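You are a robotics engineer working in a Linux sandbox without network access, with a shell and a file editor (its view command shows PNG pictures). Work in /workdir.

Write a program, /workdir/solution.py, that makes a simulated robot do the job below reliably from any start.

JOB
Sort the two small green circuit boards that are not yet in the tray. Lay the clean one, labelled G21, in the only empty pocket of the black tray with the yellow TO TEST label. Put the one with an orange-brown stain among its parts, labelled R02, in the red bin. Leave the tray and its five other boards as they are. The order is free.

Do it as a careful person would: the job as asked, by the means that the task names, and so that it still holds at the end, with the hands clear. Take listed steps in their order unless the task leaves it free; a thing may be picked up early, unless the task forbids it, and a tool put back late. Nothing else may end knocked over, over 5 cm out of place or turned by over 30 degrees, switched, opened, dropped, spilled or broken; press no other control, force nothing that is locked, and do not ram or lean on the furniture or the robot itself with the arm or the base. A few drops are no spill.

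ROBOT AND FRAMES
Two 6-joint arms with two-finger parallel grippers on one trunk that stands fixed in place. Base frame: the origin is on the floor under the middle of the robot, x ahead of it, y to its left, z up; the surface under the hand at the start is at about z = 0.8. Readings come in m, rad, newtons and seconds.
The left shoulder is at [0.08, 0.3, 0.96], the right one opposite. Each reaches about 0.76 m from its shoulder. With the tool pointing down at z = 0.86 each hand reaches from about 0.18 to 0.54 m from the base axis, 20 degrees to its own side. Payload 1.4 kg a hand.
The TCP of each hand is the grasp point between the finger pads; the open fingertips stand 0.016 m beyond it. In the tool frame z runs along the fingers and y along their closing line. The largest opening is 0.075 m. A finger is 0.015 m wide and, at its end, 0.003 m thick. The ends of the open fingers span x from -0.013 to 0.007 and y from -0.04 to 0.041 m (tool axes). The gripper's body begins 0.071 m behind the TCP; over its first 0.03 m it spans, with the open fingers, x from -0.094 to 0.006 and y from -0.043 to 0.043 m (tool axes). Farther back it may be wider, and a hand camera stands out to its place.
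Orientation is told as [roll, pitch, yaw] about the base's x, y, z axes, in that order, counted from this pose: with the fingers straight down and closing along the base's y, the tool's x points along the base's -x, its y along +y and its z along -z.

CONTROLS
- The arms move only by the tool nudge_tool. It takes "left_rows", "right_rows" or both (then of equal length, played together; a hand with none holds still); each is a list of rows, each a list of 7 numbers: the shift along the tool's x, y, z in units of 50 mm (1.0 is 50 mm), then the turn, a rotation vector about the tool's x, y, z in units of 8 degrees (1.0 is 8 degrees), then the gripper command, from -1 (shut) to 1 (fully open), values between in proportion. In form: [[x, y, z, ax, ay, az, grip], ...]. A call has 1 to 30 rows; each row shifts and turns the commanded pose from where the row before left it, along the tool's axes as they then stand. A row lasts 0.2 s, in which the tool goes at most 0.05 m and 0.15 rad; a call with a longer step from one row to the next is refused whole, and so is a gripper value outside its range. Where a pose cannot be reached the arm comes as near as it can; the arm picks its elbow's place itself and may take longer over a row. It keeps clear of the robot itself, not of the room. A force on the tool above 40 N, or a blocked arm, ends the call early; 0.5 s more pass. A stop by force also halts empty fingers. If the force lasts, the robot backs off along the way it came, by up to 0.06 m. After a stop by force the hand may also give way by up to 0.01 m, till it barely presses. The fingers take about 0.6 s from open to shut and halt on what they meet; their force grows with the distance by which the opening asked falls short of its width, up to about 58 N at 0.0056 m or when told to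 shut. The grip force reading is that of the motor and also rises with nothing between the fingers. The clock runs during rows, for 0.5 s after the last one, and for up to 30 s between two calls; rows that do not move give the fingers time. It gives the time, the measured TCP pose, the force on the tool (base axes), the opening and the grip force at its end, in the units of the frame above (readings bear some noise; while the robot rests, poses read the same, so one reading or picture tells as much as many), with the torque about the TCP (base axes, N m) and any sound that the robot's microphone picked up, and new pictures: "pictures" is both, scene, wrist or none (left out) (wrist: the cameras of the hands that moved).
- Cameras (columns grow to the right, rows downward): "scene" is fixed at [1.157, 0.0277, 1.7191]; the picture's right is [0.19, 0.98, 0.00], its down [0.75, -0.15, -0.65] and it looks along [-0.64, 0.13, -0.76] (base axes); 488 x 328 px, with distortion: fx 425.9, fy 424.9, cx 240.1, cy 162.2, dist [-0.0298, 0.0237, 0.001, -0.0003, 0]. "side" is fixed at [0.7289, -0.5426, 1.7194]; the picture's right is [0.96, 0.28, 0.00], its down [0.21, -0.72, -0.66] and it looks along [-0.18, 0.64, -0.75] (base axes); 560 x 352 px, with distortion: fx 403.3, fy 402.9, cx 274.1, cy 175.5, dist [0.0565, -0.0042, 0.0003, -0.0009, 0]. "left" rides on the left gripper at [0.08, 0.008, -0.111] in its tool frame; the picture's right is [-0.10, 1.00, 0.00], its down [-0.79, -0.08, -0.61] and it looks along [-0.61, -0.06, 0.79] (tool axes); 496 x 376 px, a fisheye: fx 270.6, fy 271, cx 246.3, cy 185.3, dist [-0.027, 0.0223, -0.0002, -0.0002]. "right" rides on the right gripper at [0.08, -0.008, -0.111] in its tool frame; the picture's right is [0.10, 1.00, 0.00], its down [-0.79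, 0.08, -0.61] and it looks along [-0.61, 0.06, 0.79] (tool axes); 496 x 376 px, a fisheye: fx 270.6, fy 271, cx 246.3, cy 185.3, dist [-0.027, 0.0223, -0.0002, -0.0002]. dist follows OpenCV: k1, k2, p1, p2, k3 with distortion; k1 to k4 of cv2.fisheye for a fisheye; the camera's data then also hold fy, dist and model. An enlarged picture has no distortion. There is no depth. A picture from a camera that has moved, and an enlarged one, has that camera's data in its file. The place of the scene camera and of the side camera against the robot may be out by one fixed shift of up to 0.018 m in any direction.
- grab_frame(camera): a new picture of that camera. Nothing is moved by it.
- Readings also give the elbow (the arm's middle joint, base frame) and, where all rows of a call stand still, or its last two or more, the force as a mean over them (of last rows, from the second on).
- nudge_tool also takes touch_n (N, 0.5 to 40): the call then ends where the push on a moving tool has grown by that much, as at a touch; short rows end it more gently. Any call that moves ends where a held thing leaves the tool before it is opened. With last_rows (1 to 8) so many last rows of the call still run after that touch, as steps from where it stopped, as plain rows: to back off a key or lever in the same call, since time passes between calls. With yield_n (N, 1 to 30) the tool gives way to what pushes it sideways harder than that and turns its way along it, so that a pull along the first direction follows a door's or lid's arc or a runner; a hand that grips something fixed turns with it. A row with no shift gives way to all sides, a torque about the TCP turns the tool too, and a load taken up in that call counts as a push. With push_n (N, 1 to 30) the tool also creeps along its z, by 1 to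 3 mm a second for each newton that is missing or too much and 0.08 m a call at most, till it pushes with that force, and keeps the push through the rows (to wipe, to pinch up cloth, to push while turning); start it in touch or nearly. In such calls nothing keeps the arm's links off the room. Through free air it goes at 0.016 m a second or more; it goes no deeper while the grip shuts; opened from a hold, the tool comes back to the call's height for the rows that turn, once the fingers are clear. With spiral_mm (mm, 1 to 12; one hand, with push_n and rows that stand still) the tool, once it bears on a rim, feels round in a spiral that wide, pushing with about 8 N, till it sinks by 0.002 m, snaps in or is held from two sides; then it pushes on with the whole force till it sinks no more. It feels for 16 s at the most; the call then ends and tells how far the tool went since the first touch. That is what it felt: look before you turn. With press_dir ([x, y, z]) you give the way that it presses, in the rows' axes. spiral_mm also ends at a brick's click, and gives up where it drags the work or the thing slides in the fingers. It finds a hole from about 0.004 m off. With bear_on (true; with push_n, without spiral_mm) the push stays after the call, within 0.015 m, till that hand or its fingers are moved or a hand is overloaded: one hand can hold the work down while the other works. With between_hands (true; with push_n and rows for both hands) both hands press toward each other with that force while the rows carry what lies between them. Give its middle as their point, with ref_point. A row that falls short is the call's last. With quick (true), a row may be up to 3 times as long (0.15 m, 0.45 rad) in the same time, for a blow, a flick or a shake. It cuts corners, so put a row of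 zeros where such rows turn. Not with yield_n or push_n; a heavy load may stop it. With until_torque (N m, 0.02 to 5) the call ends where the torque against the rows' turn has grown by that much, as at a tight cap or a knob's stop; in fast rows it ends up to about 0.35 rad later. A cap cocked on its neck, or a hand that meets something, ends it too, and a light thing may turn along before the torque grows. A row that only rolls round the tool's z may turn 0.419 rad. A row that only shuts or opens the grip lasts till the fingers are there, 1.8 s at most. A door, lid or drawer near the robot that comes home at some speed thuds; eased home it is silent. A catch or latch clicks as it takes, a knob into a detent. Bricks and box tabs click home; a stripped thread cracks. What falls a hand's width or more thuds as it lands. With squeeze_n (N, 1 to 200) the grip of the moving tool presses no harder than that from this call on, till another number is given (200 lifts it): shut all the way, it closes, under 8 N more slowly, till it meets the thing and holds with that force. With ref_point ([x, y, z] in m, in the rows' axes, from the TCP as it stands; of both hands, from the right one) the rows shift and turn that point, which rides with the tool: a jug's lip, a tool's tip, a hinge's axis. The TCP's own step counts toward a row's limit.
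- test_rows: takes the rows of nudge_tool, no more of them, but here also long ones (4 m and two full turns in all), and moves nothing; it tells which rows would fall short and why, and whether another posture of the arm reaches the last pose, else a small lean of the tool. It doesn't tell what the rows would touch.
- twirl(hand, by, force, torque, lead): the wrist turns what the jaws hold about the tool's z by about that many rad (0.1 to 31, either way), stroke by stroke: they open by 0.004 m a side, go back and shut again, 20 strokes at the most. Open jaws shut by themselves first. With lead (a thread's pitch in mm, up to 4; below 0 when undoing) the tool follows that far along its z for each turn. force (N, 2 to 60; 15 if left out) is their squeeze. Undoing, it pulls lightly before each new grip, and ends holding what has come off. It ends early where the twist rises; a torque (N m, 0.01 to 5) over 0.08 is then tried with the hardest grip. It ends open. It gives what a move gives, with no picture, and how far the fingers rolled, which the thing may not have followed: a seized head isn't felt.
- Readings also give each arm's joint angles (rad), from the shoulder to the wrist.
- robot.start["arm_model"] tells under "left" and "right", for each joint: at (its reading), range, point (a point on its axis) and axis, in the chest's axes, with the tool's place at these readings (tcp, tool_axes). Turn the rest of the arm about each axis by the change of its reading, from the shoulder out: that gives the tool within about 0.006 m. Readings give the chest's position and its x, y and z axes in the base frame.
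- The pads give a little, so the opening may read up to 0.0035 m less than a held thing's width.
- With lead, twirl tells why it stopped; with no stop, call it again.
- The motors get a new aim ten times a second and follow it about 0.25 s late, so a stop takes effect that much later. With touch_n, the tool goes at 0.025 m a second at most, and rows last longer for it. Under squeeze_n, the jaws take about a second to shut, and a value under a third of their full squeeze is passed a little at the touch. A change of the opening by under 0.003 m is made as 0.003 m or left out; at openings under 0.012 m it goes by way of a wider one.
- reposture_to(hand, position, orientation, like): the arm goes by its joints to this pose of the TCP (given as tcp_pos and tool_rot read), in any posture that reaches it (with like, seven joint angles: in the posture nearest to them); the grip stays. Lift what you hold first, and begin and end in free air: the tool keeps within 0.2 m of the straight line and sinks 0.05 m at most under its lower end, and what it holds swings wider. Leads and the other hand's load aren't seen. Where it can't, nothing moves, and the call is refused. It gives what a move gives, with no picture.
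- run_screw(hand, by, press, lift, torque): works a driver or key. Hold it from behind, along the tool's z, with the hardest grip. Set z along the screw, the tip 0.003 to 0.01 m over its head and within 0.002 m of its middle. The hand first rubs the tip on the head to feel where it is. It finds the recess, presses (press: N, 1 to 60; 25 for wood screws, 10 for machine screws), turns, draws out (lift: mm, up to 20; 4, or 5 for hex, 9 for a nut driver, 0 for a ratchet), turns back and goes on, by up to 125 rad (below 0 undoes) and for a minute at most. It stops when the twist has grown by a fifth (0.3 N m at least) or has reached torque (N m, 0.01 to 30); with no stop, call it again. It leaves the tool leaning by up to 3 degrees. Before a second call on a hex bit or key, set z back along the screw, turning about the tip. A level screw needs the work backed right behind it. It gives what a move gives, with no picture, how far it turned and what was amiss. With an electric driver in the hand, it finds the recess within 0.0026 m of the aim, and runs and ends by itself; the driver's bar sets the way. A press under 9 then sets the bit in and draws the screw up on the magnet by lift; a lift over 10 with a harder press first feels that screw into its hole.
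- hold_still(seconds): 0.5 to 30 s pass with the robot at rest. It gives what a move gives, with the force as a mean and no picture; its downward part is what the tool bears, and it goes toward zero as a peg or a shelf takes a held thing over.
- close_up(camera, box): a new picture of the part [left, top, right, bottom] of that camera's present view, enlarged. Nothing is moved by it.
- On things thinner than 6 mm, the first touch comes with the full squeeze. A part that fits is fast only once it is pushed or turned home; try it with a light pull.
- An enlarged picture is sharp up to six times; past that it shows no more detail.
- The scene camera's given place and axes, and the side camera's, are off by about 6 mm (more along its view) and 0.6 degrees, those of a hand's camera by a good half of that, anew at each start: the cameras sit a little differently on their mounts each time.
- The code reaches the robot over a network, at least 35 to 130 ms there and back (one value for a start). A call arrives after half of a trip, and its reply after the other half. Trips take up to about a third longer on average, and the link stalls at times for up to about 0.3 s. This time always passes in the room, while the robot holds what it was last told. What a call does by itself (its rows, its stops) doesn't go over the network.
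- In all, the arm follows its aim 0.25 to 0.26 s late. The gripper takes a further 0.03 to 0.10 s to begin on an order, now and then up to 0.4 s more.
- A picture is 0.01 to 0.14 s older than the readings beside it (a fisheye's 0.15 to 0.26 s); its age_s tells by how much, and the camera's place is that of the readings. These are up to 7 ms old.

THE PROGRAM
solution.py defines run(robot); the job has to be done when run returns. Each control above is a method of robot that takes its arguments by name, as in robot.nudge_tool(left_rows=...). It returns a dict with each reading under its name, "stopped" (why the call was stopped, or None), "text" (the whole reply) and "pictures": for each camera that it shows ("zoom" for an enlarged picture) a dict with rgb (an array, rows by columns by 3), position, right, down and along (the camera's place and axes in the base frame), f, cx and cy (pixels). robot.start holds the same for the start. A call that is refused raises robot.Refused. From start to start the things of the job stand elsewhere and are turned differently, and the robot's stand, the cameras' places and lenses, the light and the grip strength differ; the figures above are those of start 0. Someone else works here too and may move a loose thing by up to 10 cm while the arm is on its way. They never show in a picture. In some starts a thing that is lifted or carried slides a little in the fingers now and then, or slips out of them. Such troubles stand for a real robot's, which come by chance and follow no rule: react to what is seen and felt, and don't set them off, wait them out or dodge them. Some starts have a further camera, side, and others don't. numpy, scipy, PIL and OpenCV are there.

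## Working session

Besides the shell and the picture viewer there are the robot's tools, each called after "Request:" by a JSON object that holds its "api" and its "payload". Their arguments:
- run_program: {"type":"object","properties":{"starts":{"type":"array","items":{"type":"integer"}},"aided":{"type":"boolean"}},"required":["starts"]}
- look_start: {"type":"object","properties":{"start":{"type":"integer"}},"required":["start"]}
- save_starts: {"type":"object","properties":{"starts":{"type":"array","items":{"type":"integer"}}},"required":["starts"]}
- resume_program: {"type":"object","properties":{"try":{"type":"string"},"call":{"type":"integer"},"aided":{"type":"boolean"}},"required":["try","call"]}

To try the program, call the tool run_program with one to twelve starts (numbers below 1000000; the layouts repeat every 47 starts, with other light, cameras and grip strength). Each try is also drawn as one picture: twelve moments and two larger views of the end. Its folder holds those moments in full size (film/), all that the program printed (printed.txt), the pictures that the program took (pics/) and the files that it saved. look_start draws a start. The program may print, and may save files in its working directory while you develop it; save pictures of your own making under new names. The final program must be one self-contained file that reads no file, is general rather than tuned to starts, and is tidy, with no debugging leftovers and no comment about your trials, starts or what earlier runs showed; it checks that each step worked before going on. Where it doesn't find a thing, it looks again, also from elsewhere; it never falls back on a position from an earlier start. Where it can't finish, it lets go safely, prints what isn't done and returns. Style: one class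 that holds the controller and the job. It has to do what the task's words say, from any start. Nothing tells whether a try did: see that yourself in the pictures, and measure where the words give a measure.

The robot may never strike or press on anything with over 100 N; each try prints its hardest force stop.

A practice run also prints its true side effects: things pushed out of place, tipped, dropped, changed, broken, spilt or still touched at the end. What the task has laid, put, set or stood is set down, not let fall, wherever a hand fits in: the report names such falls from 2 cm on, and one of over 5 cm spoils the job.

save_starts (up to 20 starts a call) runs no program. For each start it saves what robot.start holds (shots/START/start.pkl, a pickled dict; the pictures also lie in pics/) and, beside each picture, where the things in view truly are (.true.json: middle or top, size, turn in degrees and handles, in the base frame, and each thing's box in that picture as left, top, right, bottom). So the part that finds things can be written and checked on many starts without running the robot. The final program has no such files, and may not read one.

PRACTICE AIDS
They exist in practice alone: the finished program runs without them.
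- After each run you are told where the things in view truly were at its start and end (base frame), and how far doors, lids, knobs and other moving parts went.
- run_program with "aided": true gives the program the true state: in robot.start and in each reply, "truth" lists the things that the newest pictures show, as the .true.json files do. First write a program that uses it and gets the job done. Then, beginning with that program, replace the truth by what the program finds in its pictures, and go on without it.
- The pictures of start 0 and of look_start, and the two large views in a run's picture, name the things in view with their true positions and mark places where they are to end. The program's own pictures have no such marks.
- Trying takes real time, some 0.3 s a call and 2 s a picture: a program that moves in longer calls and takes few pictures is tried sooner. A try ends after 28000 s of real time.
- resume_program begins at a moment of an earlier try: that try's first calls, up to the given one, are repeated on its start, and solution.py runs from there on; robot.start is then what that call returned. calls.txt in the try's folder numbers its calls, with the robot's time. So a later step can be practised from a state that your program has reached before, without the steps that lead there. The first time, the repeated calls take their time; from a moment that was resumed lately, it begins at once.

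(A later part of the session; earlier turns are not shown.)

```bash
cd /workdir; sed -n 1,480p dev/sol.py
```

```text
"""Sort two loose circuit boards: the stained one into the red bin, the clean one into the tray.

The fixed cameras find things roughly; a hand's camera then guides each grasp, and the left hand's
camera watches the right hand lay the clean board into its pocket.

Lengths are in metres. Poses are 4x4 arrays, and most helpers also take stacks of them. A board's frame
lies in the middle of its top face, with x toward the connector and y toward the speaker.
"""
from collections import namedtuple

import cv2
import numpy as np
from numpy.linalg import inv, norm
from scipy.spatial.transform import Rotation

MM = 1e-3
HANDS = ('left', 'right')
BENCH = 0.8
HOVER = 0.05                    # height from which a hand comes down on its work
SKYLINE = BENCH + 0.14          # nothing within reach stands taller
SQUEEZE = 35
WIDEST = 0.075
LET_GO = 0.012                  # how much the jaws open to let go
BIN_SWING = 0.3                 # swing of the shoulder that takes a hand out of the bin
REGRIP = 3                      # what a further grip costs in a plan
GOES, PATIENCE = 16, 6          # the most goes at a board, and the most in a row that fail to lift it
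STAIN = 0.06
JOINT_PLAY = 0.028              # more than a joint's command can reverse before the joint follows
NEIGHBOURHOOD = np.indices((3, 3, 3)).reshape(3, -1).T - 1
SCAN = np.array([(x, y) for y in (0.3, 0.1, -0.1, -0.3) for x in (0.42, 0.62)])

# The board: outline, black chips (x, y, half sizes, height) and speaker ring (x, y, half sizes).
PLATE, FOOT = 1.6 * MM, 4.5 * MM
OUTLINE = np.array([[-28, -42], [28, -42], [28, 10], [11, 10], [11, 42], [-28, 42]]) * MM
CHIPS = np.array([[-12, -16, 4, 4, .85], [8, -27, 3, 2.23, .8], [-19, 2, 2.5, 1.95, .85],
                  [20.4, 3.8, 7.2, 5.7, 5.1]]) * MM
RING = np.array([-8.42, 27.03, 17.38, 12.4]) * MM
RING_INSIDE = np.array([-8.43, 27.04, 13.28, 8.29]) * MM
RING_TOP = 4.8 * MM
BOARD_AREA = 0.0042
CORNERS = np.c_[OUTLINE, np.zeros(6)]

# The tray has its boards' axes; its frame lies in the middle of the plane of their top faces.
SEAT = BENCH + 0.0365
PITCH = np.array([0.0739, 0.1035])
CELLS = np.array([[i * PITCH[0], j * PITCH[1], 0] for i in (-1, 0, 1) for j in (-.5, .5)])
TRAY_HALF, TRAY_RIM, TRAY_WALL = np.array([0.1335, 0.129]), 0.028, 0.012

# The bin's frame lies in the middle of its base; the low end is at -y.
BIN_HALF, BIN_TOP, BIN_LIP, BIN_FLOOR = np.array([0.075, 0.1175]), 0.125, 0.068, 0.004

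# The arm: joint ranges, and balls (x, y, z, radius) that enclose a finger and the rest of the hand.
JOINT_LOW = np.array([-2.583, -1.536, 0.035, -1.536, 0.035, -2.059])
JOINT_HIGH = np.array([3.019, 2.059, 3.054, 1.536, 3.107, 2.059])
FINGER = np.array([[0, 1.5, 10, 6], [0, 2, 0, 7], [-11, 2, 0, 7], [-2, 3, -14, 9], [-22, 2, -14, 9],
                   [-4, 6, -31, 12], [-24, 4, -31, 12], [-43, 3, -32, 10], [-6, 12, -53, 14],
                   [-32, 10, -53, 14], [-58, 6, -52, 14], [-81, 4, -58, 14]]) * MM
PALM = np.array([[x, y, -77, 14] for x in (-82, -57, -31, -6) for y in (-34, -11, 11, 34)]
                + [[-44, 0, z, 31] for z in (-108, -135, -165)]
                + [[-82, 0, -96, 18], [82, -7, -118, 19], [82, 7, -118, 19],
                   [52, 0, -125, 11], [30, 0, -131, 11], [5, 0, -137, 11]]) * MM
WRIST = np.array([[-35, 0, 74, 36], [-66, 0, 74, 36], [0, 0, 40, 40], [0, 0, 0, 46]]) * MM
FOREARM = np.array([[-60, 0, 185, 40], [-55, 0, 125, 40], [-45, 0, 65, 45], [0, 0, 0, 55]]) * MM
LOAD = np.array([[x, y, 0, 5] for x in (-24, 0, 24) for y in (-38, -13, 13, 38)]) * MM

Grip = namedtuple('Grip', 'pose width opening cost lean')


# ---------------------------------------------------------------- geometry

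def pose(place=(0, 0, 0), turn=(0, 0, 0)):
    place, turn = np.broadcast_arrays(np.asarray(place, float), np.asarray(turn, float))
    out = np.zeros(place.shape[:-1] + (4, 4))
    out[..., :3, :3] = Rotation.from_rotvec(turn.reshape(-1, 3).copy()).as_matrix().reshape(turn.shape + (3,))
    out[..., :3, 3] = place
    out[..., 3, 3] = 1
    return out


def about(axis, angle):
    return pose(turn=np.multiply.outer(angle, np.eye(3)['xyz'.index(axis)]))


def raised(frame, height):
    return pose((0, 0, height)) @ frame


def moved(frame, step):
    """The frame shifted by step[:3] and turned about its own origin by step[3:], both in the outer axes."""
    out = pose(turn=step[..., 3:]) @ frame
    out[..., :3, 3] = frame[..., :3, 3] + step[..., :3]
    return out


def step_between(start, end):
    turn = Rotation.from_matrix(end[..., :3, :3] @ np.swapaxes(start[..., :3, :3], -1, -2)).as_rotvec()
    return np.concatenate([end[..., :3, 3] - start[..., :3, 3], turn], -1)


def near(first, second, distance, degrees):
    step = step_between(first, second)
    return norm(step[:3]) < distance and norm(step[3:]) < np.radians(degrees)


def placed(frame, points):
    return np.asarray(points) @ np.swapaxes(frame[..., :3, :3], -1, -2) + frame[..., None, :3, 3]


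def heading(frame):
    return np.arctan2(frame[..., 1, 0] - frame[..., 0, 1], frame[..., 0, 0] + frame[..., 1, 1])


def tilt(frame):
    return np.arccos(np.clip(frame[..., 2, 2], -1, 1))


def level(frame, z):
    return pose((*frame[:2, 3], z), (0, 0, heading(frame)))


def rigid_fit(model, seen):
    """The pose that lays the model's points best on the seen ones."""
    turn = Rotation.align_vectors(seen - seen.mean(0), model - model.mean(0))[0]
    return pose(seen.mean(0) - turn.apply(model.mean(0)), turn.as_rotvec())


def box(frame, low, high):
    return frame @ pose(np.add(low, high) / 2), np.subtract(high, low) / 2


def box_distance(points, obstacle):
    frame, half = obstacle
    out = np.abs((points - frame[:3, 3]) @ frame[:3, :3]) - half
    return norm(np.maximum(out, 0), axis=-1) + np.minimum(out.max(-1), 0)


def lack(value, wanted, scale):
    """A cost that grows as the value falls short of what is wanted."""
    return (np.maximum(wanted - value, 0) / scale) ** 2


# ---------------------------------------------------------------- arms

def other(hand):
    return 'left' if hand == 'right' else 'right'


def links(hand, q):
    """The frames of forearm, wrist and tool at the joint angles q."""
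    side = -1 if hand == 'left' else 1
    upper = pose((.06, -.3 * side, .96)) @ about('z', side * q[..., 0]) @ pose((.02, 0, 0)) @ about('y', q[..., 1])
    forearm = upper @ pose((0, 0, .264)) @ about('y', q[..., 2])
    wrist = forearm @ pose((-.06, 0, .245)) @ about('y', q[..., 3])
    tool = (wrist @ pose((0, 0, .074)) @ about('x', side * (q[..., 4] - np.pi / 2))
            @ about('z', side * q[..., 5]) @ pose((.044, 0, .1663)))
    return forearm, wrist, tool


def joints(hand, tool):
    """Joint angles for a tool pose, the reach left to spare, and the least room left in a joint's range."""
    side = -1 if hand == 'left' else 1
    centre = placed(tool, [[-.044, 0, -.1663]])[..., 0, :] - (.06, -.3 * side, .96)
    bearing = np.arctan2(centre[..., 1], centre[..., 0])
    axes = about('z', -bearing) @ tool
    pitch = np.arctan2(axes[..., 0, 2], axes[..., 2, 2]) % (2 * np.pi)
    out = norm(centre[..., :2], axis=-1) - .02 - .074 * np.sin(pitch)
    up = centre[..., 2] - .074 * np.cos(pitch)
    upper, lower, span = .264, np.hypot(.06, .245), np.hypot(out, up)
    bend = np.arccos(np.clip((span ** 2 - upper ** 2 - lower ** 2) / (2 * upper * lower), -1, 0.98))
    shoulder = np.arctan2(out, up) - np.arctan2(lower * np.sin(bend), upper + lower * np.cos(bend))
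    elbow = bend + np.arctan2(.06, .245)
    q = np.stack([side * bearing, shoulder, elbow, pitch - shoulder - elbow,
                  np.pi / 2 - side * np.arcsin(np.clip(axes[..., 1, 2], -1, 1)),
                  side * np.arctan2(axes[..., 1, 0], axes[..., 1, 1])], -1)
    room = np.minimum(q - JOINT_LOW, JOINT_HIGH - q).min(-1)
    return np.clip(q, JOINT_LOW, JOINT_HIGH), upper + lower - span - 0.003, room


def lifted(q, angle):
    """The posture with the whole arm swung up about the shoulder."""
    return q - np.multiply.outer(angle, np.eye(6)[1])


def body(hand, q, gap, load=None):
    """Centres and radii of the balls that enclose the arm; the held board's and the fingers' come last."""
    forearm, wrist, tool = links(hand, q)
    finger = FINGER + (0, gap / 2, 0, 0)
    parts = [(forearm, FOREARM), (wrist, WRIST), (tool, PALM), (tool, finger), (tool, finger * (1, -1, 1, 1))]
    if load is not None:
        parts.append((tool @ load, LOAD))
    return (np.concatenate([placed(frame, balls[:, :3]) for frame, balls in parts], -2),
            np.concatenate([balls[:, 3] for _, balls in parts]))


def finger_shapes(gap):
    """Convex pieces that make up the lower part of both fingers, in the tool frame."""
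    cuts = [(16, -5, 3), (3, -16, 5.5), (-11, -26, 7.6), (-45, -70, 22)]
    rings = [np.array([[6, 0, z], [6, thick, z], [front, 0, z], [front, 3, z]]) * MM for z, front, thick in cuts]
    return [(np.r_[low, high] + (0, gap / 2, 0)) * (1, side, 1) for low, high in zip(rings, rings[1:])
            for side in (-1, 1)]


def grips(point, turns, width, opening, cost):
    """Tool poses in the board's frame that put the lowest edge of the fingertips at the point."""
    return [Grip(pose(np.multiply(point, MM), (0, 0, turn)) @ about('x', np.pi) @ about('y', -lean)
                 @ pose((-np.clip(lean / 0.3, -1, 1) * 5.5 * MM, 0, -16 * MM)),
                 width, opening, cost + (lean / 0.6) ** 2 + lack(0.7, lean, 0.1), lean)
            for turn in turns for lean in np.radians(np.arange(-20, 51, 5))]


SPEAKER_GRIPS = grips((-8.4, 27, 0), (0, np.pi), 0.0245, 0.038, 0.5)
GRIPS = (SPEAKER_GRIPS + grips((0, -3, -4.5), (np.pi / 2, -np.pi / 2), 0.0555, 0.073, 0)
         + grips((0, -32, -4.5), (np.pi / 2, -np.pi / 2), 0.0555, 0.073, 2)
         + grips((-8.5, 28, -4.5), (np.pi / 2, -np.pi / 2), 0.0385, 0.056, 2)
         + grips((20, -16, -4.5), (0, np.pi), 0.0515, 0.069, 2)
         + grips((-8.4, 27, 0), np.radians([45, 135, 225, 315]), 0.0245, 0.05, 12))
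PARKED = {'left': pose((0.25, 0.47, 1.02), (0, 0, 0.7)) @ about('y', np.pi - 0.2),
          'right': pose((0.25, -0.47, 1.02), (0, 0, -0.7)) @ about('y', np.pi - 0.2)}
LEEWAY = pose((MM, -0.6 * MM, 0))   # room in the pocket for the sinking arm's drift and for the outer finger
WORKSPACE = pose((0.57, 0, BENCH + 0.015)), (0.37, 0.55)


# ---------------------------------------------------------------- pictures

def camera_pose(raw):
    frame = pose(raw['position'])
    frame[:3, :3] = Rotation.from_matrix(np.transpose([raw['right'], raw['down'], raw['along']])).as_matrix()
    return frame


def project(picture, points):
    x, y, z = np.moveaxis((points - picture['pose'][:3, 3]) @ picture['pose'][:3, :3], -1, 0)
    k = picture.get('dist')
    if picture.get('model') == 'fisheye':
        radius = np.hypot(x, y) + 1e-12
        angle = np.arctan2(radius, z)
        scale = angle * np.polyval([*k[::-1], 1], angle ** 2) / radius
        u, v = x * scale, y * scale
    else:
        u, v = x / np.maximum(z, 1e-3), y / np.maximum(z, 1e-3)
        if picture.get('model') == 'radial':
            r2 = np.minimum(u * u + v * v, 1.5)
            scale = np.polyval([k[4], k[1], k[0], 1], r2)
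            u, v = (u * scale + 2 * k[2] * u * v + k[3] * (r2 + 2 * u * u),
                    v * scale + k[2] * (r2 + 2 * v * v) + 2 * k[3] * u * v)
    return np.stack([picture['cx'] + picture['f'] * u, picture['cy'] + picture.get('fy', picture['f']) * v], -1)


def within(picture, pixels, border=0):
    size = np.array(picture['rgb'].shape[1::-1])
    return ((pixels >= border) & (pixels <= size - 1 - border)).all(-1)


def sample(image, pixels, method=cv2.INTER_LINEAR):
    return cv2.remap(image, pixels.astype(np.float32), None, method, borderMode=cv2.BORDER_REPLICATE)


def painted(shape, polygons):
    """A mask of the convex hulls of the given sets of pixels."""
    mask = np.zeros(shape[:2], np.uint8)
    for polygon in polygons:
        cv2.fillConvexPoly(mask, cv2.convexHull(np.round(np.clip(polygon, -2e4, 2e4) * 16).astype(np.int32)), 1, shift=4)
    return mask


def behind_fingers(picture, tool, gap, margin=3):
    """The picture with what the fingers at that tool pose cover marked as hidden."""
    mask = painted(picture['hidden'].shape, [project(picture, placed(tool, shape)) for shape in finger_shapes(gap)])
    return dict(picture, hidden=picture['hidden'] | cv2.dilate(mask, np.ones((2 * margin + 1,) * 2)))


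def behind_balls(picture, centres, radii):
    """The picture with what the balls cover marked as hidden."""
    hidden = picture['hidden'].copy()
    sizes = radii * picture['f'] / norm(centres - picture['pose'][:3, 3], axis=1)
    for pixel, size in zip(project(picture, centres), sizes):
        cv2.circle(hidden, pixel.astype(int).tolist(), int(size) + 2, 1, -1)
    return dict(picture, hidden=hidden)


def plan_view(picture, image, plane, half, cell):
    """The image as it lies on the plane, and which part of that the picture shows."""
    nx, ny = (int(h / cell) for h in half)
    points = placed(plane, np.stack(np.meshgrid(np.arange(-nx, nx + 1), np.arange(-ny, ny + 1), 0), -1)[:, :, 0] * cell)
    pixels = project(picture, points)
    blur = 0.4 * cell * picture['f'] / norm(picture['pose'][:3, 3] - plane[:3, 3])
    if blur > 0.5:
        image = cv2.GaussianBlur(image, (0, 0), blur)
    return sample(image, pixels), within(picture, pixels) & (sample(picture['hidden'], pixels) == 0)


def onto_height(picture, frame, z):
    """The level pose at height z that the camera sees in the same direction as the frame."""
    eye = picture['pose'][:3, 3]
    return pose(eye + (frame[:3, 3] - eye) * (z - eye[2]) / (frame[2, 3] - eye[2]), (0, 0, heading(frame)))


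def find_edges(picture, points, outward, along, reach):
    """Near each point the strongest dark-to-light edge: its pixel, its normal and whether it counts."""
    pixels = project(picture, points)
    normal = (project(picture, points + 1e-4 * along) - pixels)[:, ::-1] * (1, -1)
    normal /= norm(normal, axis=1, keepdims=True)
    normal *= np.sign(((project(picture, points + 1e-4 * outward) - pixels) * normal).sum(1, keepdims=True))
    steps = np.arange(-reach - 2, reach + 2.01, 0.125)
    profile = sample(picture['smooth'], pixels[:, None] + steps[:, None] * normal[:, None], cv2.INTER_CUBIC)
    rise = profile[:, 16:] - profile[:, :-16]
    best, strength = rise.argmax(1), rise.max(1)
    edges = pixels + steps[best + 8][:, None] * normal
    valid = (strength > max(0.5, 0.3 * np.percentile(strength, 80))) & (best > 0) & (best < rise.shape[1] - 1)
    return edges, normal, valid


def refine(misfit, valid, scale, spread, start):
    """Robust least squares for the parameters of misfit, each expected within its spread of zero."""
    x, prior = np.array(start, float), np.diag(1 / np.square(spread))
    for _ in range(5):
        error = misfit(x)
        slope = np.stack([(misfit(x + 1e-5 * unit) - error) / 1e-5 for unit in np.eye(len(x))], 1)
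        weight = valid / (2 * scale * (1 + (error / scale) ** 2)) ** 2
        x -= np.linalg.solve(slope.T @ (weight[:, None] * slope) + prior, slope.T @ (weight * error) + prior @ x)
    return x


def chip_edge(chip):
    along, one = np.linspace(-.6, .6, 5), np.ones(5)
    unit = np.r_[np.c_[one, along], np.c_[-one, along], np.c_[along, one], np.c_[along, -one]]
    return chip[:2] + unit * chip[2:4], np.trunc(unit)


def ring_edge(ring):
    angle = (np.arange(36) + .5) * np.pi / 18
    unit = np.c_[np.cos(angle), np.sin(angle)]
    unit /= norm(unit, 2.9, axis=1, keepdims=True)
    outward = np.sign(unit) * np.abs(unit) ** 1.9 / ring[2:]
    return ring[:2] + unit * ring[2:], outward / norm(outward, axis=1, keepdims=True)


def board_edges():
    """Points on the edges of the black parts, the way to the light side, and the edges' foot and top."""
    inside, outward = ring_edge(RING_INSIDE)
    parts = [(*chip_edge(chip), 0, chip[4]) for chip in CHIPS]
    parts += [(*ring_edge(RING), 0, RING_TOP), (inside, -outward, RING_TOP - 0.3 * MM, RING_TOP)]
    return (np.concatenate([part[0] for part in parts]), np.concatenate([part[1] for part in parts]),
            np.concatenate([[part[2:]] * len(part[0]) for part in parts]))


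EDGE_POINTS, EDGE_NORMALS, EDGE_HEIGHTS = board_edges()


def board_pattern(board, eye, cell):
    """How the board's black parts appear from the eye on the plane z = 0, and the mask of the board."""
    half = int(0.054 / cell)

    def drawn(*prisms):
        polygons = []
        for outline, *heights in prisms:
            rays = placed(board, np.concatenate([np.insert(outline, 2, z, 1) for z in heights])) - eye
            polygons.append((((eye - rays * eye[2] / rays[:, 2:])[:, :2]) / cell + half + .5) * 4 - .5)
        return painted((4 * (2 * half + 1),) * 2, polygons)

    def shrunk(mask):
        return cv2.resize(mask.astype(np.float32), None, fx=.25, fy=.25, interpolation=cv2.INTER_AREA)

    square = np.array([[1, 1], [1, -1], [-1, -1], [-1, 1]])
    plate, foot = (drawn(*((.96 * OUTLINE[part], 0, -depth) for part in ([0, 1, 2, 3], [0, 3, 4, 5])))
                   for depth in (PLATE, FOOT))
    black = drawn(*((chip[:2] + square * chip[2:4], 0, chip[4]) for chip in CHIPS), (ring_edge(RING)[0], 0, RING_TOP))
    black |= foot > plate
    mask = plate | black
    black[drawn((ring_edge(RING_INSIDE)[0], RING_TOP)) > 0] = 0
    return cv2.GaussianBlur(1 - shrunk(black), (0, 0), .8), (shrunk(mask) > .6).astype(np.float32)


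def turned(board, degrees):
    """The board's pose turned in its own plane, in steps, by up to so many degrees either way."""
    return board @ about('z', np.radians(np.linspace(-degrees, degrees, 2 * int(np.ceil(degrees / 9)) + 1)))


def facing(picture, point):
    """The plane through the point that lies square to the camera's line of sight."""
    line = picture['pose'][:3, 3] - point
    return pose(point, Rotation.align_vectors([line], [(0, 0, 1)])[0].as_rotvec())


def wobbled(board, degrees):
    """The board's pose turned by so many degrees about each of its axes, in every combination."""
    return board @ pose(turn=np.radians(degrees) * NEIGHBOURHOOD)


def search_boards(picture, plane, half, attitudes=None, cell=2.5 * MM, count=1):
    """The best matches (score, pose) of a board with its middle on the plane; it lies flat, or as the attitudes say."""
    rim = int(0.054 / cell)
    view, shown = plan_view(picture, picture['grey'], plane, np.add(half, (rim + .01) * cell), cell)
    shown = shown.astype(np.float32)
    view = cv2.GaussianBlur(view, (0, 0), .7)
    view = (view - view.mean()) * shown
    eye = (inv(plane) @ picture['pose'])[:3, 3]
    boards = turned(np.eye(4), 180) if attitudes is None else inv(plane) @ attitudes
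    boards[:, :3, 3] = 0
    scores = []
    for board in boards:
        pattern, mask = board_pattern(board, eye, cell)
        n, v, vv, p, pp, vp = (cv2.matchTemplate(image, kernel * mask, cv2.TM_CCORR) for image, kernel in (
            (shown, 1), (view, 1), (view ** 2, 1), (shown, pattern), (shown, pattern ** 2), (view, pattern)))
        n = np.maximum(n, 1)
        whole = mask.sum() * pattern[mask > 0].var()
        scores.append((vp - v * p / n) / np.sqrt((np.maximum(vv - v * v / n, 0) + mask.sum() / 4)
                                                 * np.maximum(pp - p * p / n, 0.85 * whole)) * (n > mask.sum() / 2))
    scores = np.array(scores)
    best, matches = scores.max(0), []
    for _ in range(count):
        row, column = np.unravel_index(best.argmax(), best.shape)
        place = (np.array([column, row]) - (np.array(best.shape[::-1]) - 1) / 2) * cell
        matches.append((best[row, column], plane @ pose((*place, 0)) @ boards[scores[:, row, column].argmax()]))
        cv2.circle(best, (int(column), int(row)), int(0.035 / cell), 0, -1)
    return matches


def fit_board(picture, guess):
    """The pose that lays the board's edges on the picture's, and the share of them that agree."""
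    outward = np.c_[EDGE_NORMALS, np.zeros(len(EDGE_NORMALS))]
    step, board = np.zeros(6), guess
    for reach in np.array([3, 2, 1.2, .8]) * MM:
        eye = (inv(board) @ picture['pose'])[:3, 3]
        facing = ((eye[:2] - EDGE_POINTS) * EDGE_NORMALS).sum(1) > 0
        model = np.c_[EDGE_POINTS, np.where(facing, *EDGE_HEIGHTS.T)]
        scale = picture['f'] / norm(eye)
        edges, normal, valid = find_edges(picture, placed(board, model), outward @ board[:3, :3].T,
                                          np.cross((0, 0, 1), outward) @ board[:3, :3].T, reach * scale)
        pixels = project(picture, placed(board, model))
        shown = within(picture, pixels, 3) & (sample(picture['hidden'], pixels[None])[0] == 0)
        valid &= shown

        def misfit(x):
            return ((project(picture, placed(moved(guess, x), model)) - edges) * normal).sum(1)

        step = refine(misfit, valid, max(reach * scale / 5, .35), (.03, .03, .03, .15, .15, .3), step)
        board = moved(guess, step)
    agree = valid & (np.abs(misfit(step)) < max(.7, .3 * MM * scale))
    return board, agree.sum() / max(shown.sum(), 0.6 * len(shown))


def find_board(picture, guess, distance, turn, least=0.5):
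    """The pose of the board within so far and so many degrees of the guess, or None."""
    plane = facing(picture, guess[:3, 3])
    depths = np.array([-.07, 0, .07]) * norm(picture['pose'][:3, 3] - guess[:3, 3])
    matches = [search_boards(picture, plane @ pose((0, 0, depth)), (distance, distance), turned(guess, turn), MM)[0]
               for depth in np.clip(depths, -0.012, 0.012)]
    fits = []
    for _, board in sorted(matches, key=lambda match: -match[0]):
        fits.append(fit_board(picture, board))
        fits.append(fit_board(picture, fits[-1][0]))
        if fits[-1][1] > 0.8:
            break
    board, share = max(fits, key=lambda fit: fit[1])
    note('find', share=share, score=max(m[0] for m in matches))  #DBG
    return board if share > least else None


def flat_boards(picture, plane, half, least=0.58):
    """Rough poses of what may be boards lying on the plane."""
    return [board for score, board in search_boards(picture, plane, half, count=9) if score > least]


def tumbled_boards(picture, centre, half):
    """The poses of the boards round the centre, however they lean."""
    plane = facing(picture, centre)
    leans = [about('z', 2 * np.pi * way / ways) @ about('x', np.radians(degrees))
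             for degrees, ways in ((0, 1), (28, 7), (46, 11), (62, 15)) for way in range(ways)]
    attitudes = plane @ np.concatenate([turned(lean, 180)[::2] for lean in leans])
    for _, board in search_boards(picture, plane, half, attitudes, count=16):
        screen = facing(picture, board[:3, 3])
        board = screen @ inv(plane) @ pose(centre - board[:3, 3]) @ board
        for degrees in (14, 14, 7, 7):
            board = search_boards(picture, facing(picture, board[:3, 3]), (.01, .01), wobbled(board, degrees), 1.5 * MM)[0][1]
        board = find_board(picture, board, 0.006, 0)
        if board is not None:
            yield board
```

```bash
cd /workdir; sed -n 480,950p dev/sol.py
```

```text
def stain_strength(picture, board):
    """How much redder than the rest of the board its reddest patch is."""
    rgb = picture['rgb'].astype(np.float32) + 10
    view, shown = plan_view(picture, np.log(rgb[..., 0] / rgb[..., 1]), board @ pose((0, -.016, 0)), (.022, .021), MM)
    if not shown.any():
        return 0
    return cv2.GaussianBlur((view - np.median(view[shown])) * shown, (0, 0), 4).max()


def lies_in_tray(picture, board):
    """Whether the board has the black tray all round it."""
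    view, shown = plan_view(picture, picture['grey'], board, (.04, .052), 2 * MM)
    border = np.ones_like(shown)
    border[3:-3, 3:-3] = False
    return np.percentile(view[border], 70) < 0.84 * np.median(view[8:-8, 8:-8])


def likeness(before, after, plane, half):
    """How much alike a patch of the plane looks in two pictures, from -1 to 1."""
    (old, _), (new, shown) = (plan_view(picture, picture['grey'], plane, half, 4 * MM) for picture in (before, after))
    return np.corrcoef(old[shown], new[shown])[0, 1] if shown.mean() > 0.2 else 1


def tray_layout(boards):
    """The tray's pose and the index of its empty cell if the boards fill five of its cells, else None."""
    for first in boards:
        for cell in CELLS:
            places = placed(pose(cell) @ inv(first), [board[:3, 3] for board in boards])
            filled = {i: board for board, place in zip(boards, places) for i in range(len(CELLS))
                      if norm((place - CELLS[i])[:2]) < 0.02 and near(first, board, 1, 15)}
            if len(filled) == len(CELLS) - 1:
                return tray_pose(filled), (set(range(len(CELLS))) - set(filled)).pop()
    return None


def tray_pose(filled):
    return rigid_fit(np.concatenate([CELLS[i] + CORNERS for i in filled]),
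                     np.concatenate([placed(board, CORNERS) for board in filled.values()]))


def redness(picture):
    return np.log(cv2.GaussianBlur(picture['rgb'], (0, 0), .6) + 8.) @ (1, -1.5, .5) > 0.27


def bin_outline(picture, frame):
    x, y = BIN_HALF
    faces = [[(i * x, j * y, z) for j in (-1, 1) for z in (0, BIN_TOP)] for i in (-1, 1)]
    faces += [[(i * x, y, z) for i in (-1, 1) for z in (0, BIN_TOP)],
              [(i * x, j * y, z) for i in (-1, 1) for j in (-1, 1) for z in (0, BIN_LIP)]]
    return painted(picture['rgb'].shape, [project(picture, placed(frame, face)) for face in faces]) > 0


def fit_bin(picture, known=None):
    """The red bin's pose and how clearly its low end shows; None if it is not seen, or still at the known pose."""
    plane = pose((0.6, 0, BENCH + BIN_TOP / 2))
    red = redness(picture)
    view, shown = plan_view(picture, red.astype(np.float32), plane, (.4, .6), 5 * MM)
    _, _, stats, centres = cv2.connectedComponentsWithStats(((view > .5) & shown).astype(np.uint8))
    if len(stats) < 2 or stats[1:, cv2.CC_STAT_AREA].max() < 500:
        return None
    centre = plane[:2, 3] + (centres[1 + stats[1:, cv2.CC_STAT_AREA].argmax()] - np.array(view.shape[::-1]) // 2) * 5 * MM
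    weight = np.where(red, 1, -0.4 * (picture['hidden'] == 0)) / red.sum()

    def score(x):
        return weight[bin_outline(picture, pose((x[0], x[1], BENCH), (0, 0, x[2] * 8)))].sum()

    def climbed(x, sizes):
        best = score(x)
        for size in sizes:
            while True:
                trials = x + size * NEIGHBOURHOOD
                scores = [score(trial) for trial in trials]
                if max(scores) <= best:
                    break
                best, x = max(scores), trials[np.argmax(scores)]
        return best, x

    rough = max((climbed(np.r_[centre, yaw / 8], (.016, .008)) for yaw in np.arange(6) * np.pi / 6),
                key=lambda fit: fit[0])[1]
    (best, x), (flipped, _) = sorted((climbed(rough + (0, 0, flip / 8), (.004, .002, .001)) for flip in (0, np.pi)),
                                   key=lambda fit: -fit[0])
    note('bin', best=best, flipped=flipped)  #DBG
    if best < 0.6 or known is not None and best < score((*known[:2, 3], heading(known) / 8)) + 0.1:
        return None
    return pose((x[0], x[1], BENCH), (0, 0, x[2] * 8)), best - flipped


def covered_floor(picture, frame):
    """The area of the bin's floor that shows through its mouth and is not red."""
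    corners = [BIN_HALF * (i, j) - np.multiply(0.012, (i, j)) for i in (-1, 1) for j in (-1, 1)]
    floor = placed(frame, [(x, y, BIN_FLOOR) for x, y in corners])
    mouth = placed(frame, [(x, y, BIN_TOP if y > 0 else BIN_LIP) for x, y in corners])
    covered = ~redness(picture) & (picture['hidden'] == 0)
    for outline in (floor, mouth):
        covered &= painted(covered.shape, [project(picture, outline)]) > 0
    return covered.sum() * (norm(picture['pose'][:3, 3] - frame[:3, 3]) / picture['f']) ** 2


def finger_edges(gap):
    """Points on the fingers' outlines as their own camera sees them, the way out, and the way along."""
    points = []
    for side in (-1, 1):
        for back in np.r_[3:24:3, 29:60:4]:
            slope = 0.177 if back < 26 else 0.419
            out = gap / 2 / MM + np.interp(back, (0, 26, 60), (2.95, 7.55, 21.8))
            points.append([(6, side * out, 15.3 - back), (0, side, slope), (0, side * slope, -1)])
        for back in np.r_[3:46:3]:
            front = np.interp(back, (0, 12, 26, 46), (-4.4, -15.4, -24.7, -37.4))
            points.append([(front, side * gap / 2 / MM, 15.3 - back), (0, -side, 0), (-.93, 0, -1)])
        for out in (1.1, 1.4, 1.7):
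            points.append([(6, side * (gap / 2 / MM + out), 16.1), (0, 0, 1), (0, 1, 0)])
    points = np.array(points, float)
    return points[:, 0] * MM, points[:, 1], points[:, 2]


def fit_fingers(picture, gap):
    """How far from their due place the fingers appear (tool axes), and the share of their edges that agree."""
    points, outward, along = finger_edges(gap)
    axes = picture['tool'][:3, :3].T
    shift = np.zeros(3)
    for reach in (18, 12, 8, 5, 3, 3):
        edges, normal, valid = find_edges(picture, placed(picture['tool'], points + shift), outward @ axes,
                                          along @ axes, reach)

        def misfit(x):
            return ((project(picture, placed(picture['tool'], points + x)) - edges) * normal).sum(1)

        shift = refine(misfit, valid, max(reach / 6, .4), (.005, .005, .005), shift)
    return shift, (valid & (np.abs(misfit(shift)) < 1)).mean()


class BoardSorter:
    """The controller and the job. A step that fails raises RuntimeError; its part of the job then starts afresh."""

    def __init__(self, robot):
        self.robot = robot
        self.state = robot.start
        self.lenses = robot.start['pictures']
        self.fixed = [camera for camera in self.lenses if camera not in HANDS]
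        self.random = np.random.default_rng(0)
        self.command = {hand: self.tool(hand) for hand in HANDS}
        self.opening = dict.fromkeys(HANDS, WIDEST)
        self.lag = dict.fromkeys(HANDS, 0)      # how far the joints trailed their command in the last approach
        self.grip = dict.fromkeys(HANDS)
        self.load = dict.fromkeys(HANDS)        # the held board's pose in the tool frame
        self.mount = {hand: inv(self.tool(hand)) @ camera_pose(self.lenses[hand]) for hand in HANDS}
        self.correction = {camera: np.zeros(3) for camera in self.lenses}
        self.trust = dict.fromkeys(self.lenses, 0.05)
        self.overview = {}                      # each fixed camera's latest picture with the arms out of the way
        self.bins = {}                          # by camera: the bin's pose, and how clearly its low end showed
        self.tray = self.empty_cell = None
        self.tray_views = {}                    # the overview of the time when the tray was found
        self.tray_lost = True
        self.laid = False                       # whether the clean board was last let go in its pocket
        self.setbacks = dict.fromkeys(HANDS, 0) # a further cost for each grip that is like one that has just failed
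        self.patience = PATIENCE
        self.stained = True                     # which board is being worked on
        self.last_seen = {}                     # by stained or not: where that board last was
        self.front = np.inf                     # the bench is known to reach at least this near

    # ------------------------------------------------------------ moving

    def tool(self, hand):
        turn = Rotation.from_euler('xyz', self.state[hand + '_tool_rot']).as_rotvec()
        return pose(self.state[hand + '_tcp_pos'], turn) @ about('y', np.pi)

    def gap(self, hand):
        return self.state[hand + '_finger_gap']

    def posture(self, hand):
        return joints(hand, self.command[hand])[0]

    def rows(self, hand, path, pace):
        """Rows that lead from the commanded pose along the joint path, and the pose after each."""
        path = np.r_[[self.posture(hand)], path]
        dense = np.linspace(path[:-1], path[1:], 6, axis=1).reshape(-1, 6)
        tools = links(hand, dense)[2]
        steps = step_between(tools[:-1], tools[1:])
        effort = np.maximum(norm(steps[:, :3], axis=1) / 0.025, norm(steps[:, 3:], axis=1) / 0.11) / pace
        effort = np.r_[0, np.cumsum(effort + 1e-6)]
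        marks = np.linspace(0, effort[-1], int(effort[-1]) + 2)[1:]
        tools = links(hand, np.transpose([np.interp(marks, effort, angle) for angle in dense.T]))[2]
        steps = step_between(np.eye(4), inv(np.r_[[self.command[hand]], tools[:-1]]) @ tools)
        jaws = np.full(len(steps), 2 * self.opening[hand] / WIDEST - 1)
        return np.c_[steps[:, :3] / 0.05, steps[:, 3:] / np.radians(8), jaws].tolist(), tools

    def send(self, hand, rows, end):
        self.state = self.robot.nudge_tool(**{hand + '_rows': rows}, squeeze_n=SQUEEZE, pictures='none')
        stop = self.state['stopped'] or ('out of reach' in self.state['text'] and 'out of reach')
        self.command[hand] = self.tool(hand) if stop or not near(self.tool(hand), end, 0.035, 15) else end
        if self.load[hand] is not None:
            self.last_seen[self.stained] = self.tool(hand) @ self.load[hand]
            if self.gap(hand) < self.grip[hand].width - 0.005:
                self.load[hand] = None
                raise RuntimeError('the board slipped out of the fingers')
        if stop:
            note('stop', text=[l for l in self.state['text'].split('\n') if not l.startswith(('left_', 'right_', 'chest', 'clock'))])  #DBG
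            raise RuntimeError(f'the {hand} arm stopped: {stop}')

    def follow(self, hand, path, pace=1):
        rows, tools = self.rows(hand, path, pace)
        for first in range(0, len(rows), 30):
            self.send(hand, rows[first:first + 30], tools[first:first + 30][-1])

    def rise(self, hand, height, up=(0, 0, 1)):
        goal = pose(np.multiply(up, height)) @ self.command[hand]
        self.follow(hand, [joints(hand, goal)[0]], 1 if height > 0 else 0.2)

    def approach(self, hand, target):
        """Come down on the target. The soft joints trail their command alike each time they come from one side."""
        if self.tool(hand)[2, 3] < target[2, 3] - 0.003:
            self.rise(hand, target[2, 3] - self.command[hand][2, 3])
        goal = joints(hand, target)[0]
        back = joints(hand, raised(target, 0.008))[0] - goal
        self.follow(hand, [goal + self.lag[hand] + back + np.where(back < -1e-4, -JOINT_PLAY, JOINT_PLAY)])
        self.follow(hand, [goal + self.lag[hand]], 0.2)
        self.lag[hand] = np.clip(self.posture(hand) - joints(hand, self.tool(hand))[0], -0.04, 0.04)
        note('approach', err=step_between(target, self.tool(hand)), lag=list(np.round(self.lag[hand] * 1e3)))  #DBG

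    def set_jaws(self, hand, opening):
        self.opening[hand] = min(opening, WIDEST)
        self.send(hand, [[0] * 6 + [2 * self.opening[hand] / WIDEST - 1]] * 2, self.command[hand])

    # ------------------------------------------------------------ planning

    def bin(self):
        """The bin's pose from all cameras that saw it, and whether it is certain which end is the low one."""
        frames = np.array([frame for frame, _ in self.bins.values()])
        weights = [self.trust[camera] for camera in self.bins]
        yaw = np.angle(np.average(np.exp(2j * heading(frames)), weights=weights)) / 2
        vote = np.cos(heading(frames) - yaw) @ [clarity for _, clarity in self.bins.values()]
        place = np.average(frames[:, :3, 3], 0, weights)
        return pose(place, (0, 0, yaw + np.pi * (vote < 0))), abs(vote) > 0.015

    def pocket(self):
        return self.tray @ pose(CELLS[self.empty_cell])

    def neighbours(self):
        """The filled cells, first those in the pocket's row and column."""
        return np.argsort(np.abs(CELLS - CELLS[self.empty_cell]).sum(1))[1:]

    def tray_distance(self, points):
        return box_distance(points, box(self.tray, (*-TRAY_HALF, -.1), (*TRAY_HALF, 0)))

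    def walls(self):
        """What stands up from the bench, as boxes, and the beam that bears the arms."""
        boxes = [box(np.eye(4), (-0.1, -0.43, 0.7), (0.145, 0.43, 0.885))]

        def enclose(frame, half, thickness, tops):
            for (axis, side), top in zip(((1, -1), (1, 1), (0, -1), (0, 1)), tops):
                low, high = -half.copy(), half.copy()
                low[axis], high[axis] = sorted((side * half[axis], side * (half[axis] - thickness)))
                boxes.append(box(frame, (*low, -0.1), (*high, top)))

        if self.bins:
            frame, certain = self.bin()
            enclose(frame, BIN_HALF, 0.007, (BIN_LIP if certain else BIN_TOP, BIN_TOP, BIN_TOP, BIN_TOP))
        if self.tray is not None:
            enclose(self.tray, TRAY_HALF, TRAY_WALL, [TRAY_RIM] * 4)
            boxes.append(box(np.eye(4), (0.2, -1, 0), (1.2, self.tray[1, 3] - 0.22, SKYLINE)))
        return boxes

    def clearance(self, hand, q, gap, load=None, floor=BENCH, alone=False):
        """For each posture: the least distance from walls and the other arm, and each ball's height over the ground."""
        centres, radii = body(hand, q, gap, load)
        distance = np.min([box_distance(centres, wall) for wall in self.walls()], 0)
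        if not (alone or near(self.command[other(hand)], PARKED[other(hand)], 0.03, 15)):
            balls, sizes = self.balls(other(hand))
            apart = np.sqrt(np.abs((centres ** 2).sum(-1)[..., None] + (balls ** 2).sum(-1) - 2 * centres @ balls.T))
            distance = np.minimum(distance, (apart - sizes).min(-1) - 0.025)
        height = centres[..., 2] - floor
        if self.tray is not None:
            height = np.minimum(height, self.tray_distance(centres))
        return (distance - radii).min(-1), height - radii

    def balls(self, hand, load=None):
        return body(hand, joints(hand, self.tool(hand))[0], self.gap(hand), load)

    def ways(self, hand, goal):
        """Joint paths to the goal: the shortest one, and those that swing the tool round the vertical."""
        start, end = self.command[hand], links(hand, goal)[2]
        share = np.linspace(0, 1, 30)
        yield np.linspace(self.posture(hand), goal, len(share))
        pivot = np.eye(4) if self.load[hand] is None else self.load[hand]
        start, end = start @ pivot, end @ pivot
        yaw = heading(end @ inv(start))
        for turn in (yaw, yaw - np.copysign(2 * np.pi, yaw)):
            rest = step_between(moved(start, np.array([0, 0, 0, 0, 0, turn])), end)
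            rest[3:] = about('z', -turn)[:3, :3] @ rest[3:]
            tools = moved(moved(start, np.outer(share, rest)), np.outer(share, (0, 0, 0, 0, 0, turn))) @ inv(pivot)
            way = joints(hand, tools)[0]
            if np.abs(np.diff(way, axis=0)).max() < 0.5:
                yield way

    def route(self, hand, goal, floor):
        """A joint path to the goal posture, no higher than it takes to keep clear of everything; or None."""
        swings, ramp = (0, .05, .1, .17, .25, .35, .5), np.linspace(0, 1, 7)
        paths = np.array([np.r_[lifted(way[0], first * ramp), lifted(way, np.linspace(first, last, len(way))),
                                lifted(way[-1], last * ramp[::-1])]
                          for way in self.ways(hand, goal) for first in swings for last in swings])
        load = self.load[hand]
        if self.tray_lost:
            floor = max(floor, SEAT + TRAY_RIM)
        distance, height = self.clearance(hand, paths, self.gap(hand), load, floor)
        room = np.minimum(distance, height.min(-1))
        tools = links(hand, paths)[2]
        length = np.abs(np.diff(paths, axis=1)).max(-1)
        strain = 1 + lack(room, 0.03, 0.005)
        if load is not None:
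            board = tools @ load
            strain += (tilt(board) / 0.3) ** 2 + lack(board[..., 0, 3], self.front, 0.02)
        cost = (strain[:, 1:] * length).sum(1)
        safe = (room.min(1) > np.minimum(room[:, [0, -1]].min(1) - 0.004, 0.008)) & (paths >= JOINT_LOW).all((1, 2))
        best = np.where(safe, cost, np.inf).argmin()
        note('travel', hand=hand, way=best // 49, swing=(swings[best % 49 // 7], swings[best % 7]), room=room[best].min(), cost=cost[best])  #DBG
        return paths[best] if safe.any() else None

    def travel(self, hand, goal, floor=BENCH):
        for _ in range(4):
            path = self.route(hand, goal, floor)
            if path is not None:
                return self.follow(hand, path)
            self.rise(hand, 0.04)
        raise RuntimeError(f'no clear way for the {hand} arm')

    def park(self, hand):
        if not near(self.command[hand], PARKED[hand], 0.02, 10):
            self.travel(hand, joints(hand, PARKED[hand])[0])

    def best_posture(self, hand, centre, spread, cost):
        """Search tool poses round the centre for the posture that costs least."""
        def total(tools):
            q, reach, room = joints(hand, tools)
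            out = np.full(room.shape, np.inf)
            able = (reach > 0) & (room > 0.05)
            out[able] = cost(q[able], tools[able]) + lack(reach[able], 0.015, 0.006) + lack(room[able], 0.15, 0.06)
            return out

        q = self.random.uniform(JOINT_LOW, JOINT_HIGH, (60000, 6))
        q[:, 0] = joints(hand, pose(centre) @ about('y', np.pi))[0][0] + self.random.normal(size=len(q)) * 0.3
        tools = links(hand, q)[2]
        tools = tools[np.argsort(norm(tools[:, :3, 3] - centre, axis=1) / spread + tools[:, 2, 2])[:2500]]
        tools = tools[np.argsort(total(tools))[:24]]
        for size in np.geomspace(0.04, 0.0015, 28):
            steps = self.random.normal(size=(len(tools), 36, 6)) * size * (1, 1, 1, 7, 7, 7)
            steps[:, 0] = 0
            trials = moved(tools[:, None], steps * (self.random.random(steps.shape) < 0.6))
            costs = total(trials)
            order = np.argsort(costs.min(1))[:max(5, len(tools) - 1)]
            tools = trials[order, costs.argmin(1)[order]]
        note('posture', cost=costs.min(), q=joints(hand, tools[0])[0])  #DBG
        return joints(hand, tools[0])[0]

    def viewpoint(self, hand, points, sizes, distance, floor):
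        """A posture from which the hand's camera looks down on the points, with so much room round each."""
        balls, radii = self.balls(other(hand))
        middle = np.average(points, 0)

        def cost(q, tools):
            cameras = tools @ self.mount[hand]
            eyes = cameras[:, :3, 3]
            own, own_radii = body(hand, q, self.gap(hand))
            rays = points - eyes[:, None]
            ranges = norm(rays, axis=-1)
            blocks = np.concatenate([own, np.broadcast_to(balls, own.shape)], 1) - eyes[:, None]
            along = rays @ np.swapaxes(blocks, 1, 2) / ranges[..., None]
            aside = np.sqrt(np.abs((blocks ** 2).sum(-1)[:, None] - along ** 2)) - np.r_[own_radii, radii]
            share = along / ranges[..., None]
            free = np.where((along > 0.04) & (share < 1), aside / np.maximum(share, .05), 1).min(-1)
            x, y, z = np.moveaxis(rays @ cameras[:, :3, :3], -1, 0)
            border = np.minimum(0.85 - np.abs(np.arctan2(x, z)), 0.63 - np.abs(np.arctan2(y, z))) * ranges
            span = norm(eyes - middle, axis=1)
            slant = np.arccos((eyes[:, 2] - middle[2]) / span)
            apart, height = self.clearance(hand, q, self.gap(hand), floor=floor)
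            return (3 * (lack(np.maximum(free, 0), sizes, 0.6 * sizes) + lack(border, sizes, 0.02)).mean(1)
                    + ((span - distance) / 0.1) ** 2 + (slant / 0.5) ** 2
                    + lack(np.minimum(apart, height.min(-1)), 0.035, 0.006))

        return self.best_posture(hand, middle + (0, 0, 0.2), 0.1, cost)

    def grip_costs(self, hand, boards, grips):
        """How awkward each grip is on each board pose; infinite where the arm cannot make it."""
        costs = np.full((len(boards), len(grips)), np.inf)
        for column, grip in enumerate(grips):
            q, reach, room = joints(hand, np.array([boards @ raised(grip.pose, height) for height in (0, HOVER)]))
            reach, room = reach[0], room.min(0)
            tips = placed(boards @ grip.pose, [(0, side * grip.opening / 2, 0.016) for side in (-1, 1)])
            sunk = (self.tray_distance(tips).min(1) < 0.003) & (grip.width > 0.03)
            able = np.flatnonzero((reach > 0.003) & (room > 0.07) & ~sunk)
            if len(able):
                apart, height = self.clearance(hand, q[:, able], grip.opening, alone=True)
                apart = np.minimum(apart, height[..., :-2 * len(FINGER)].min(-1)).min(0)
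                cost = grip.cost + lack(reach[able], .04, .014) + lack(room[able], .3, .12) + lack(apart, .025, .009)
                costs[able, column] = np.where(apart > 0.003, cost, np.inf)
        return costs

    def taking_costs(self, board):
        return {hand: self.grip_costs(hand, board[None], GRIPS)[0] + self.setbacks[hand] for hand in HANDS}

    def free_places(self, board):
        """Poses in which the board could lie on the bare bench, and how little each one is liked."""
        plane, cell = pose((0.5, 0.05, BENCH + FOOT)), 0.01
        grid = placed(plane, np.stack(np.meshgrid(np.arange(-25, 26), np.arange(-35, 36), 0), -1)[:, :, 0] * cell)
        here = norm(grid[..., :2] - board[:2, 3], axis=-1) < 0.07
        bare = here.copy()
        for picture in self.overview.values():
            view, shown = plan_view(picture, picture['grey'], plane, (.255, .355), cell)
            bare |= shown & (view > 0.8 * np.percentile(view[shown], 70))
        room = cv2.distanceTransform(bare.astype(np.uint8), cv2.DIST_L2, 3) * cell
        for wall in self.walls():
            room = np.minimum(room, box_distance(grid, wall))
        if self.tray is not None:
            room = np.minimum(room, self.tray_distance(grid))
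        grid, room = grid[::4, ::4].reshape(-1, 3), room[::4, ::4].ravel()
        cost = lack(room, 0.09, 0.02) + lack(grid[:, 0], self.front + 0.06, 0.03) + norm(grid - board[:3, 3], axis=1) * 4
        usable = (room > 0.06) & (grid[:, 0] > self.front) & (np.abs(grid[:, 1]) < 0.22)
        yaws = np.radians(np.arange(0, 360, 20))
        places = pose(grid[usable, None], np.outer(yaws, (0, 0, 1))).reshape(-1, 4, 4)
        return places, np.repeat(cost[usable], len(yaws))

    def plan_clean(self, board):
        """The hand and grip to take the clean board with, and a place to lay it first if it needs another grip."""
        seating = np.full(len(GRIPS), np.inf)
        seating[:len(SPEAKER_GRIPS)] = self.grip_costs('right', self.pocket()[None], SPEAKER_GRIPS)[0]
        if seating.min() == np.inf:
            raise RuntimeError('the pocket is out of reach')
        taking = self.taking_costs(board)
        direct = taking['right'] + seating
        plans = [(direct.min(), 'right', GRIPS[direct.argmin()], None)]
        places, dislike = self.free_places(board)
        if direct.min() > seating.min() + REGRIP and len(places):
            laying = {hand: self.grip_costs(hand, places, GRIPS) for hand in HANDS}
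            onward = (laying['right'] + seating).min(1) + dislike + REGRIP
            for hand in HANDS:
                further = (laying[hand] + onward[:, None]).min(0)
                onward = np.minimum(onward, (laying[hand] + further).min(1) + dislike + REGRIP)
            for hand in HANDS:
                total = taking[hand] + laying[hand] + onward[:, None]
                place, grip = np.unravel_index(total.argmin(), total.shape)
                plans.append((total.min(), hand, GRIPS[grip], places[place]))
        cost, hand, grip, place = min(plans, key=lambda plan: plan[0])
        note('plan', costs=[plan[0] for plan in plans], hand=hand, grip=describe(grip), place=place, n=len(places))  #DBG
        if cost == np.inf:
            raise RuntimeError('no grip reaches the clean board')
        return hand, grip, place

    def release_posture(self, hand):
        """The posture that holds the board lowest in the bin, with a clear way in and out."""
        frame, load = self.bin()[0], self.load[hand]

        def cost(q, tools):
            board = tools @ load
            inside = (BIN_HALF - np.abs(placed(inv(frame) @ board, CORNERS)[..., :2])).min((1, 2))
            apart, height = self.clearance(hand, lifted(q, np.linspace(0, BIN_SWING, 6)[:, None]),
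                                           self.gap(hand) + LET_GO, load, BENCH + BIN_FLOOR)
            return ((board[:, 2, 3] - BENCH) / 0.012 + (tilt(board) / 0.7) ** 2 + lack(inside, 0.024, 0.004)
                    + lack(apart.min(0), 0.018, 0.003) + lack(height.min((0, 2)), 0.003, 0.002))

        q = self.best_posture(hand, frame[:3, 3] + (0, 0, 0.08), 0.04, cost)
        board = links(hand, q)[2] @ load
        note('release', z=board[2, 3] - BENCH - BIN_FLOOR - FOOT, tilt=np.degrees(tilt(board)), apart=self.clearance(hand, lifted(q, np.linspace(0, BIN_SWING, 12)), self.gap(hand) + LET_GO, load)[0].min(), inside=(BIN_HALF - np.abs(placed(inv(frame) @ board, CORNERS)[..., :2])).min())  #DBG
        if (np.abs((inv(frame) @ board)[:2, 3]) > BIN_HALF - 0.035).any():
            raise RuntimeError('the bin is out of reach')
        return q

    # ------------------------------------------------------------ seeing

    def eye(self, camera):
        """Where the camera is, corrected by what has been learnt of its mounting."""
        if camera in HANDS:
```

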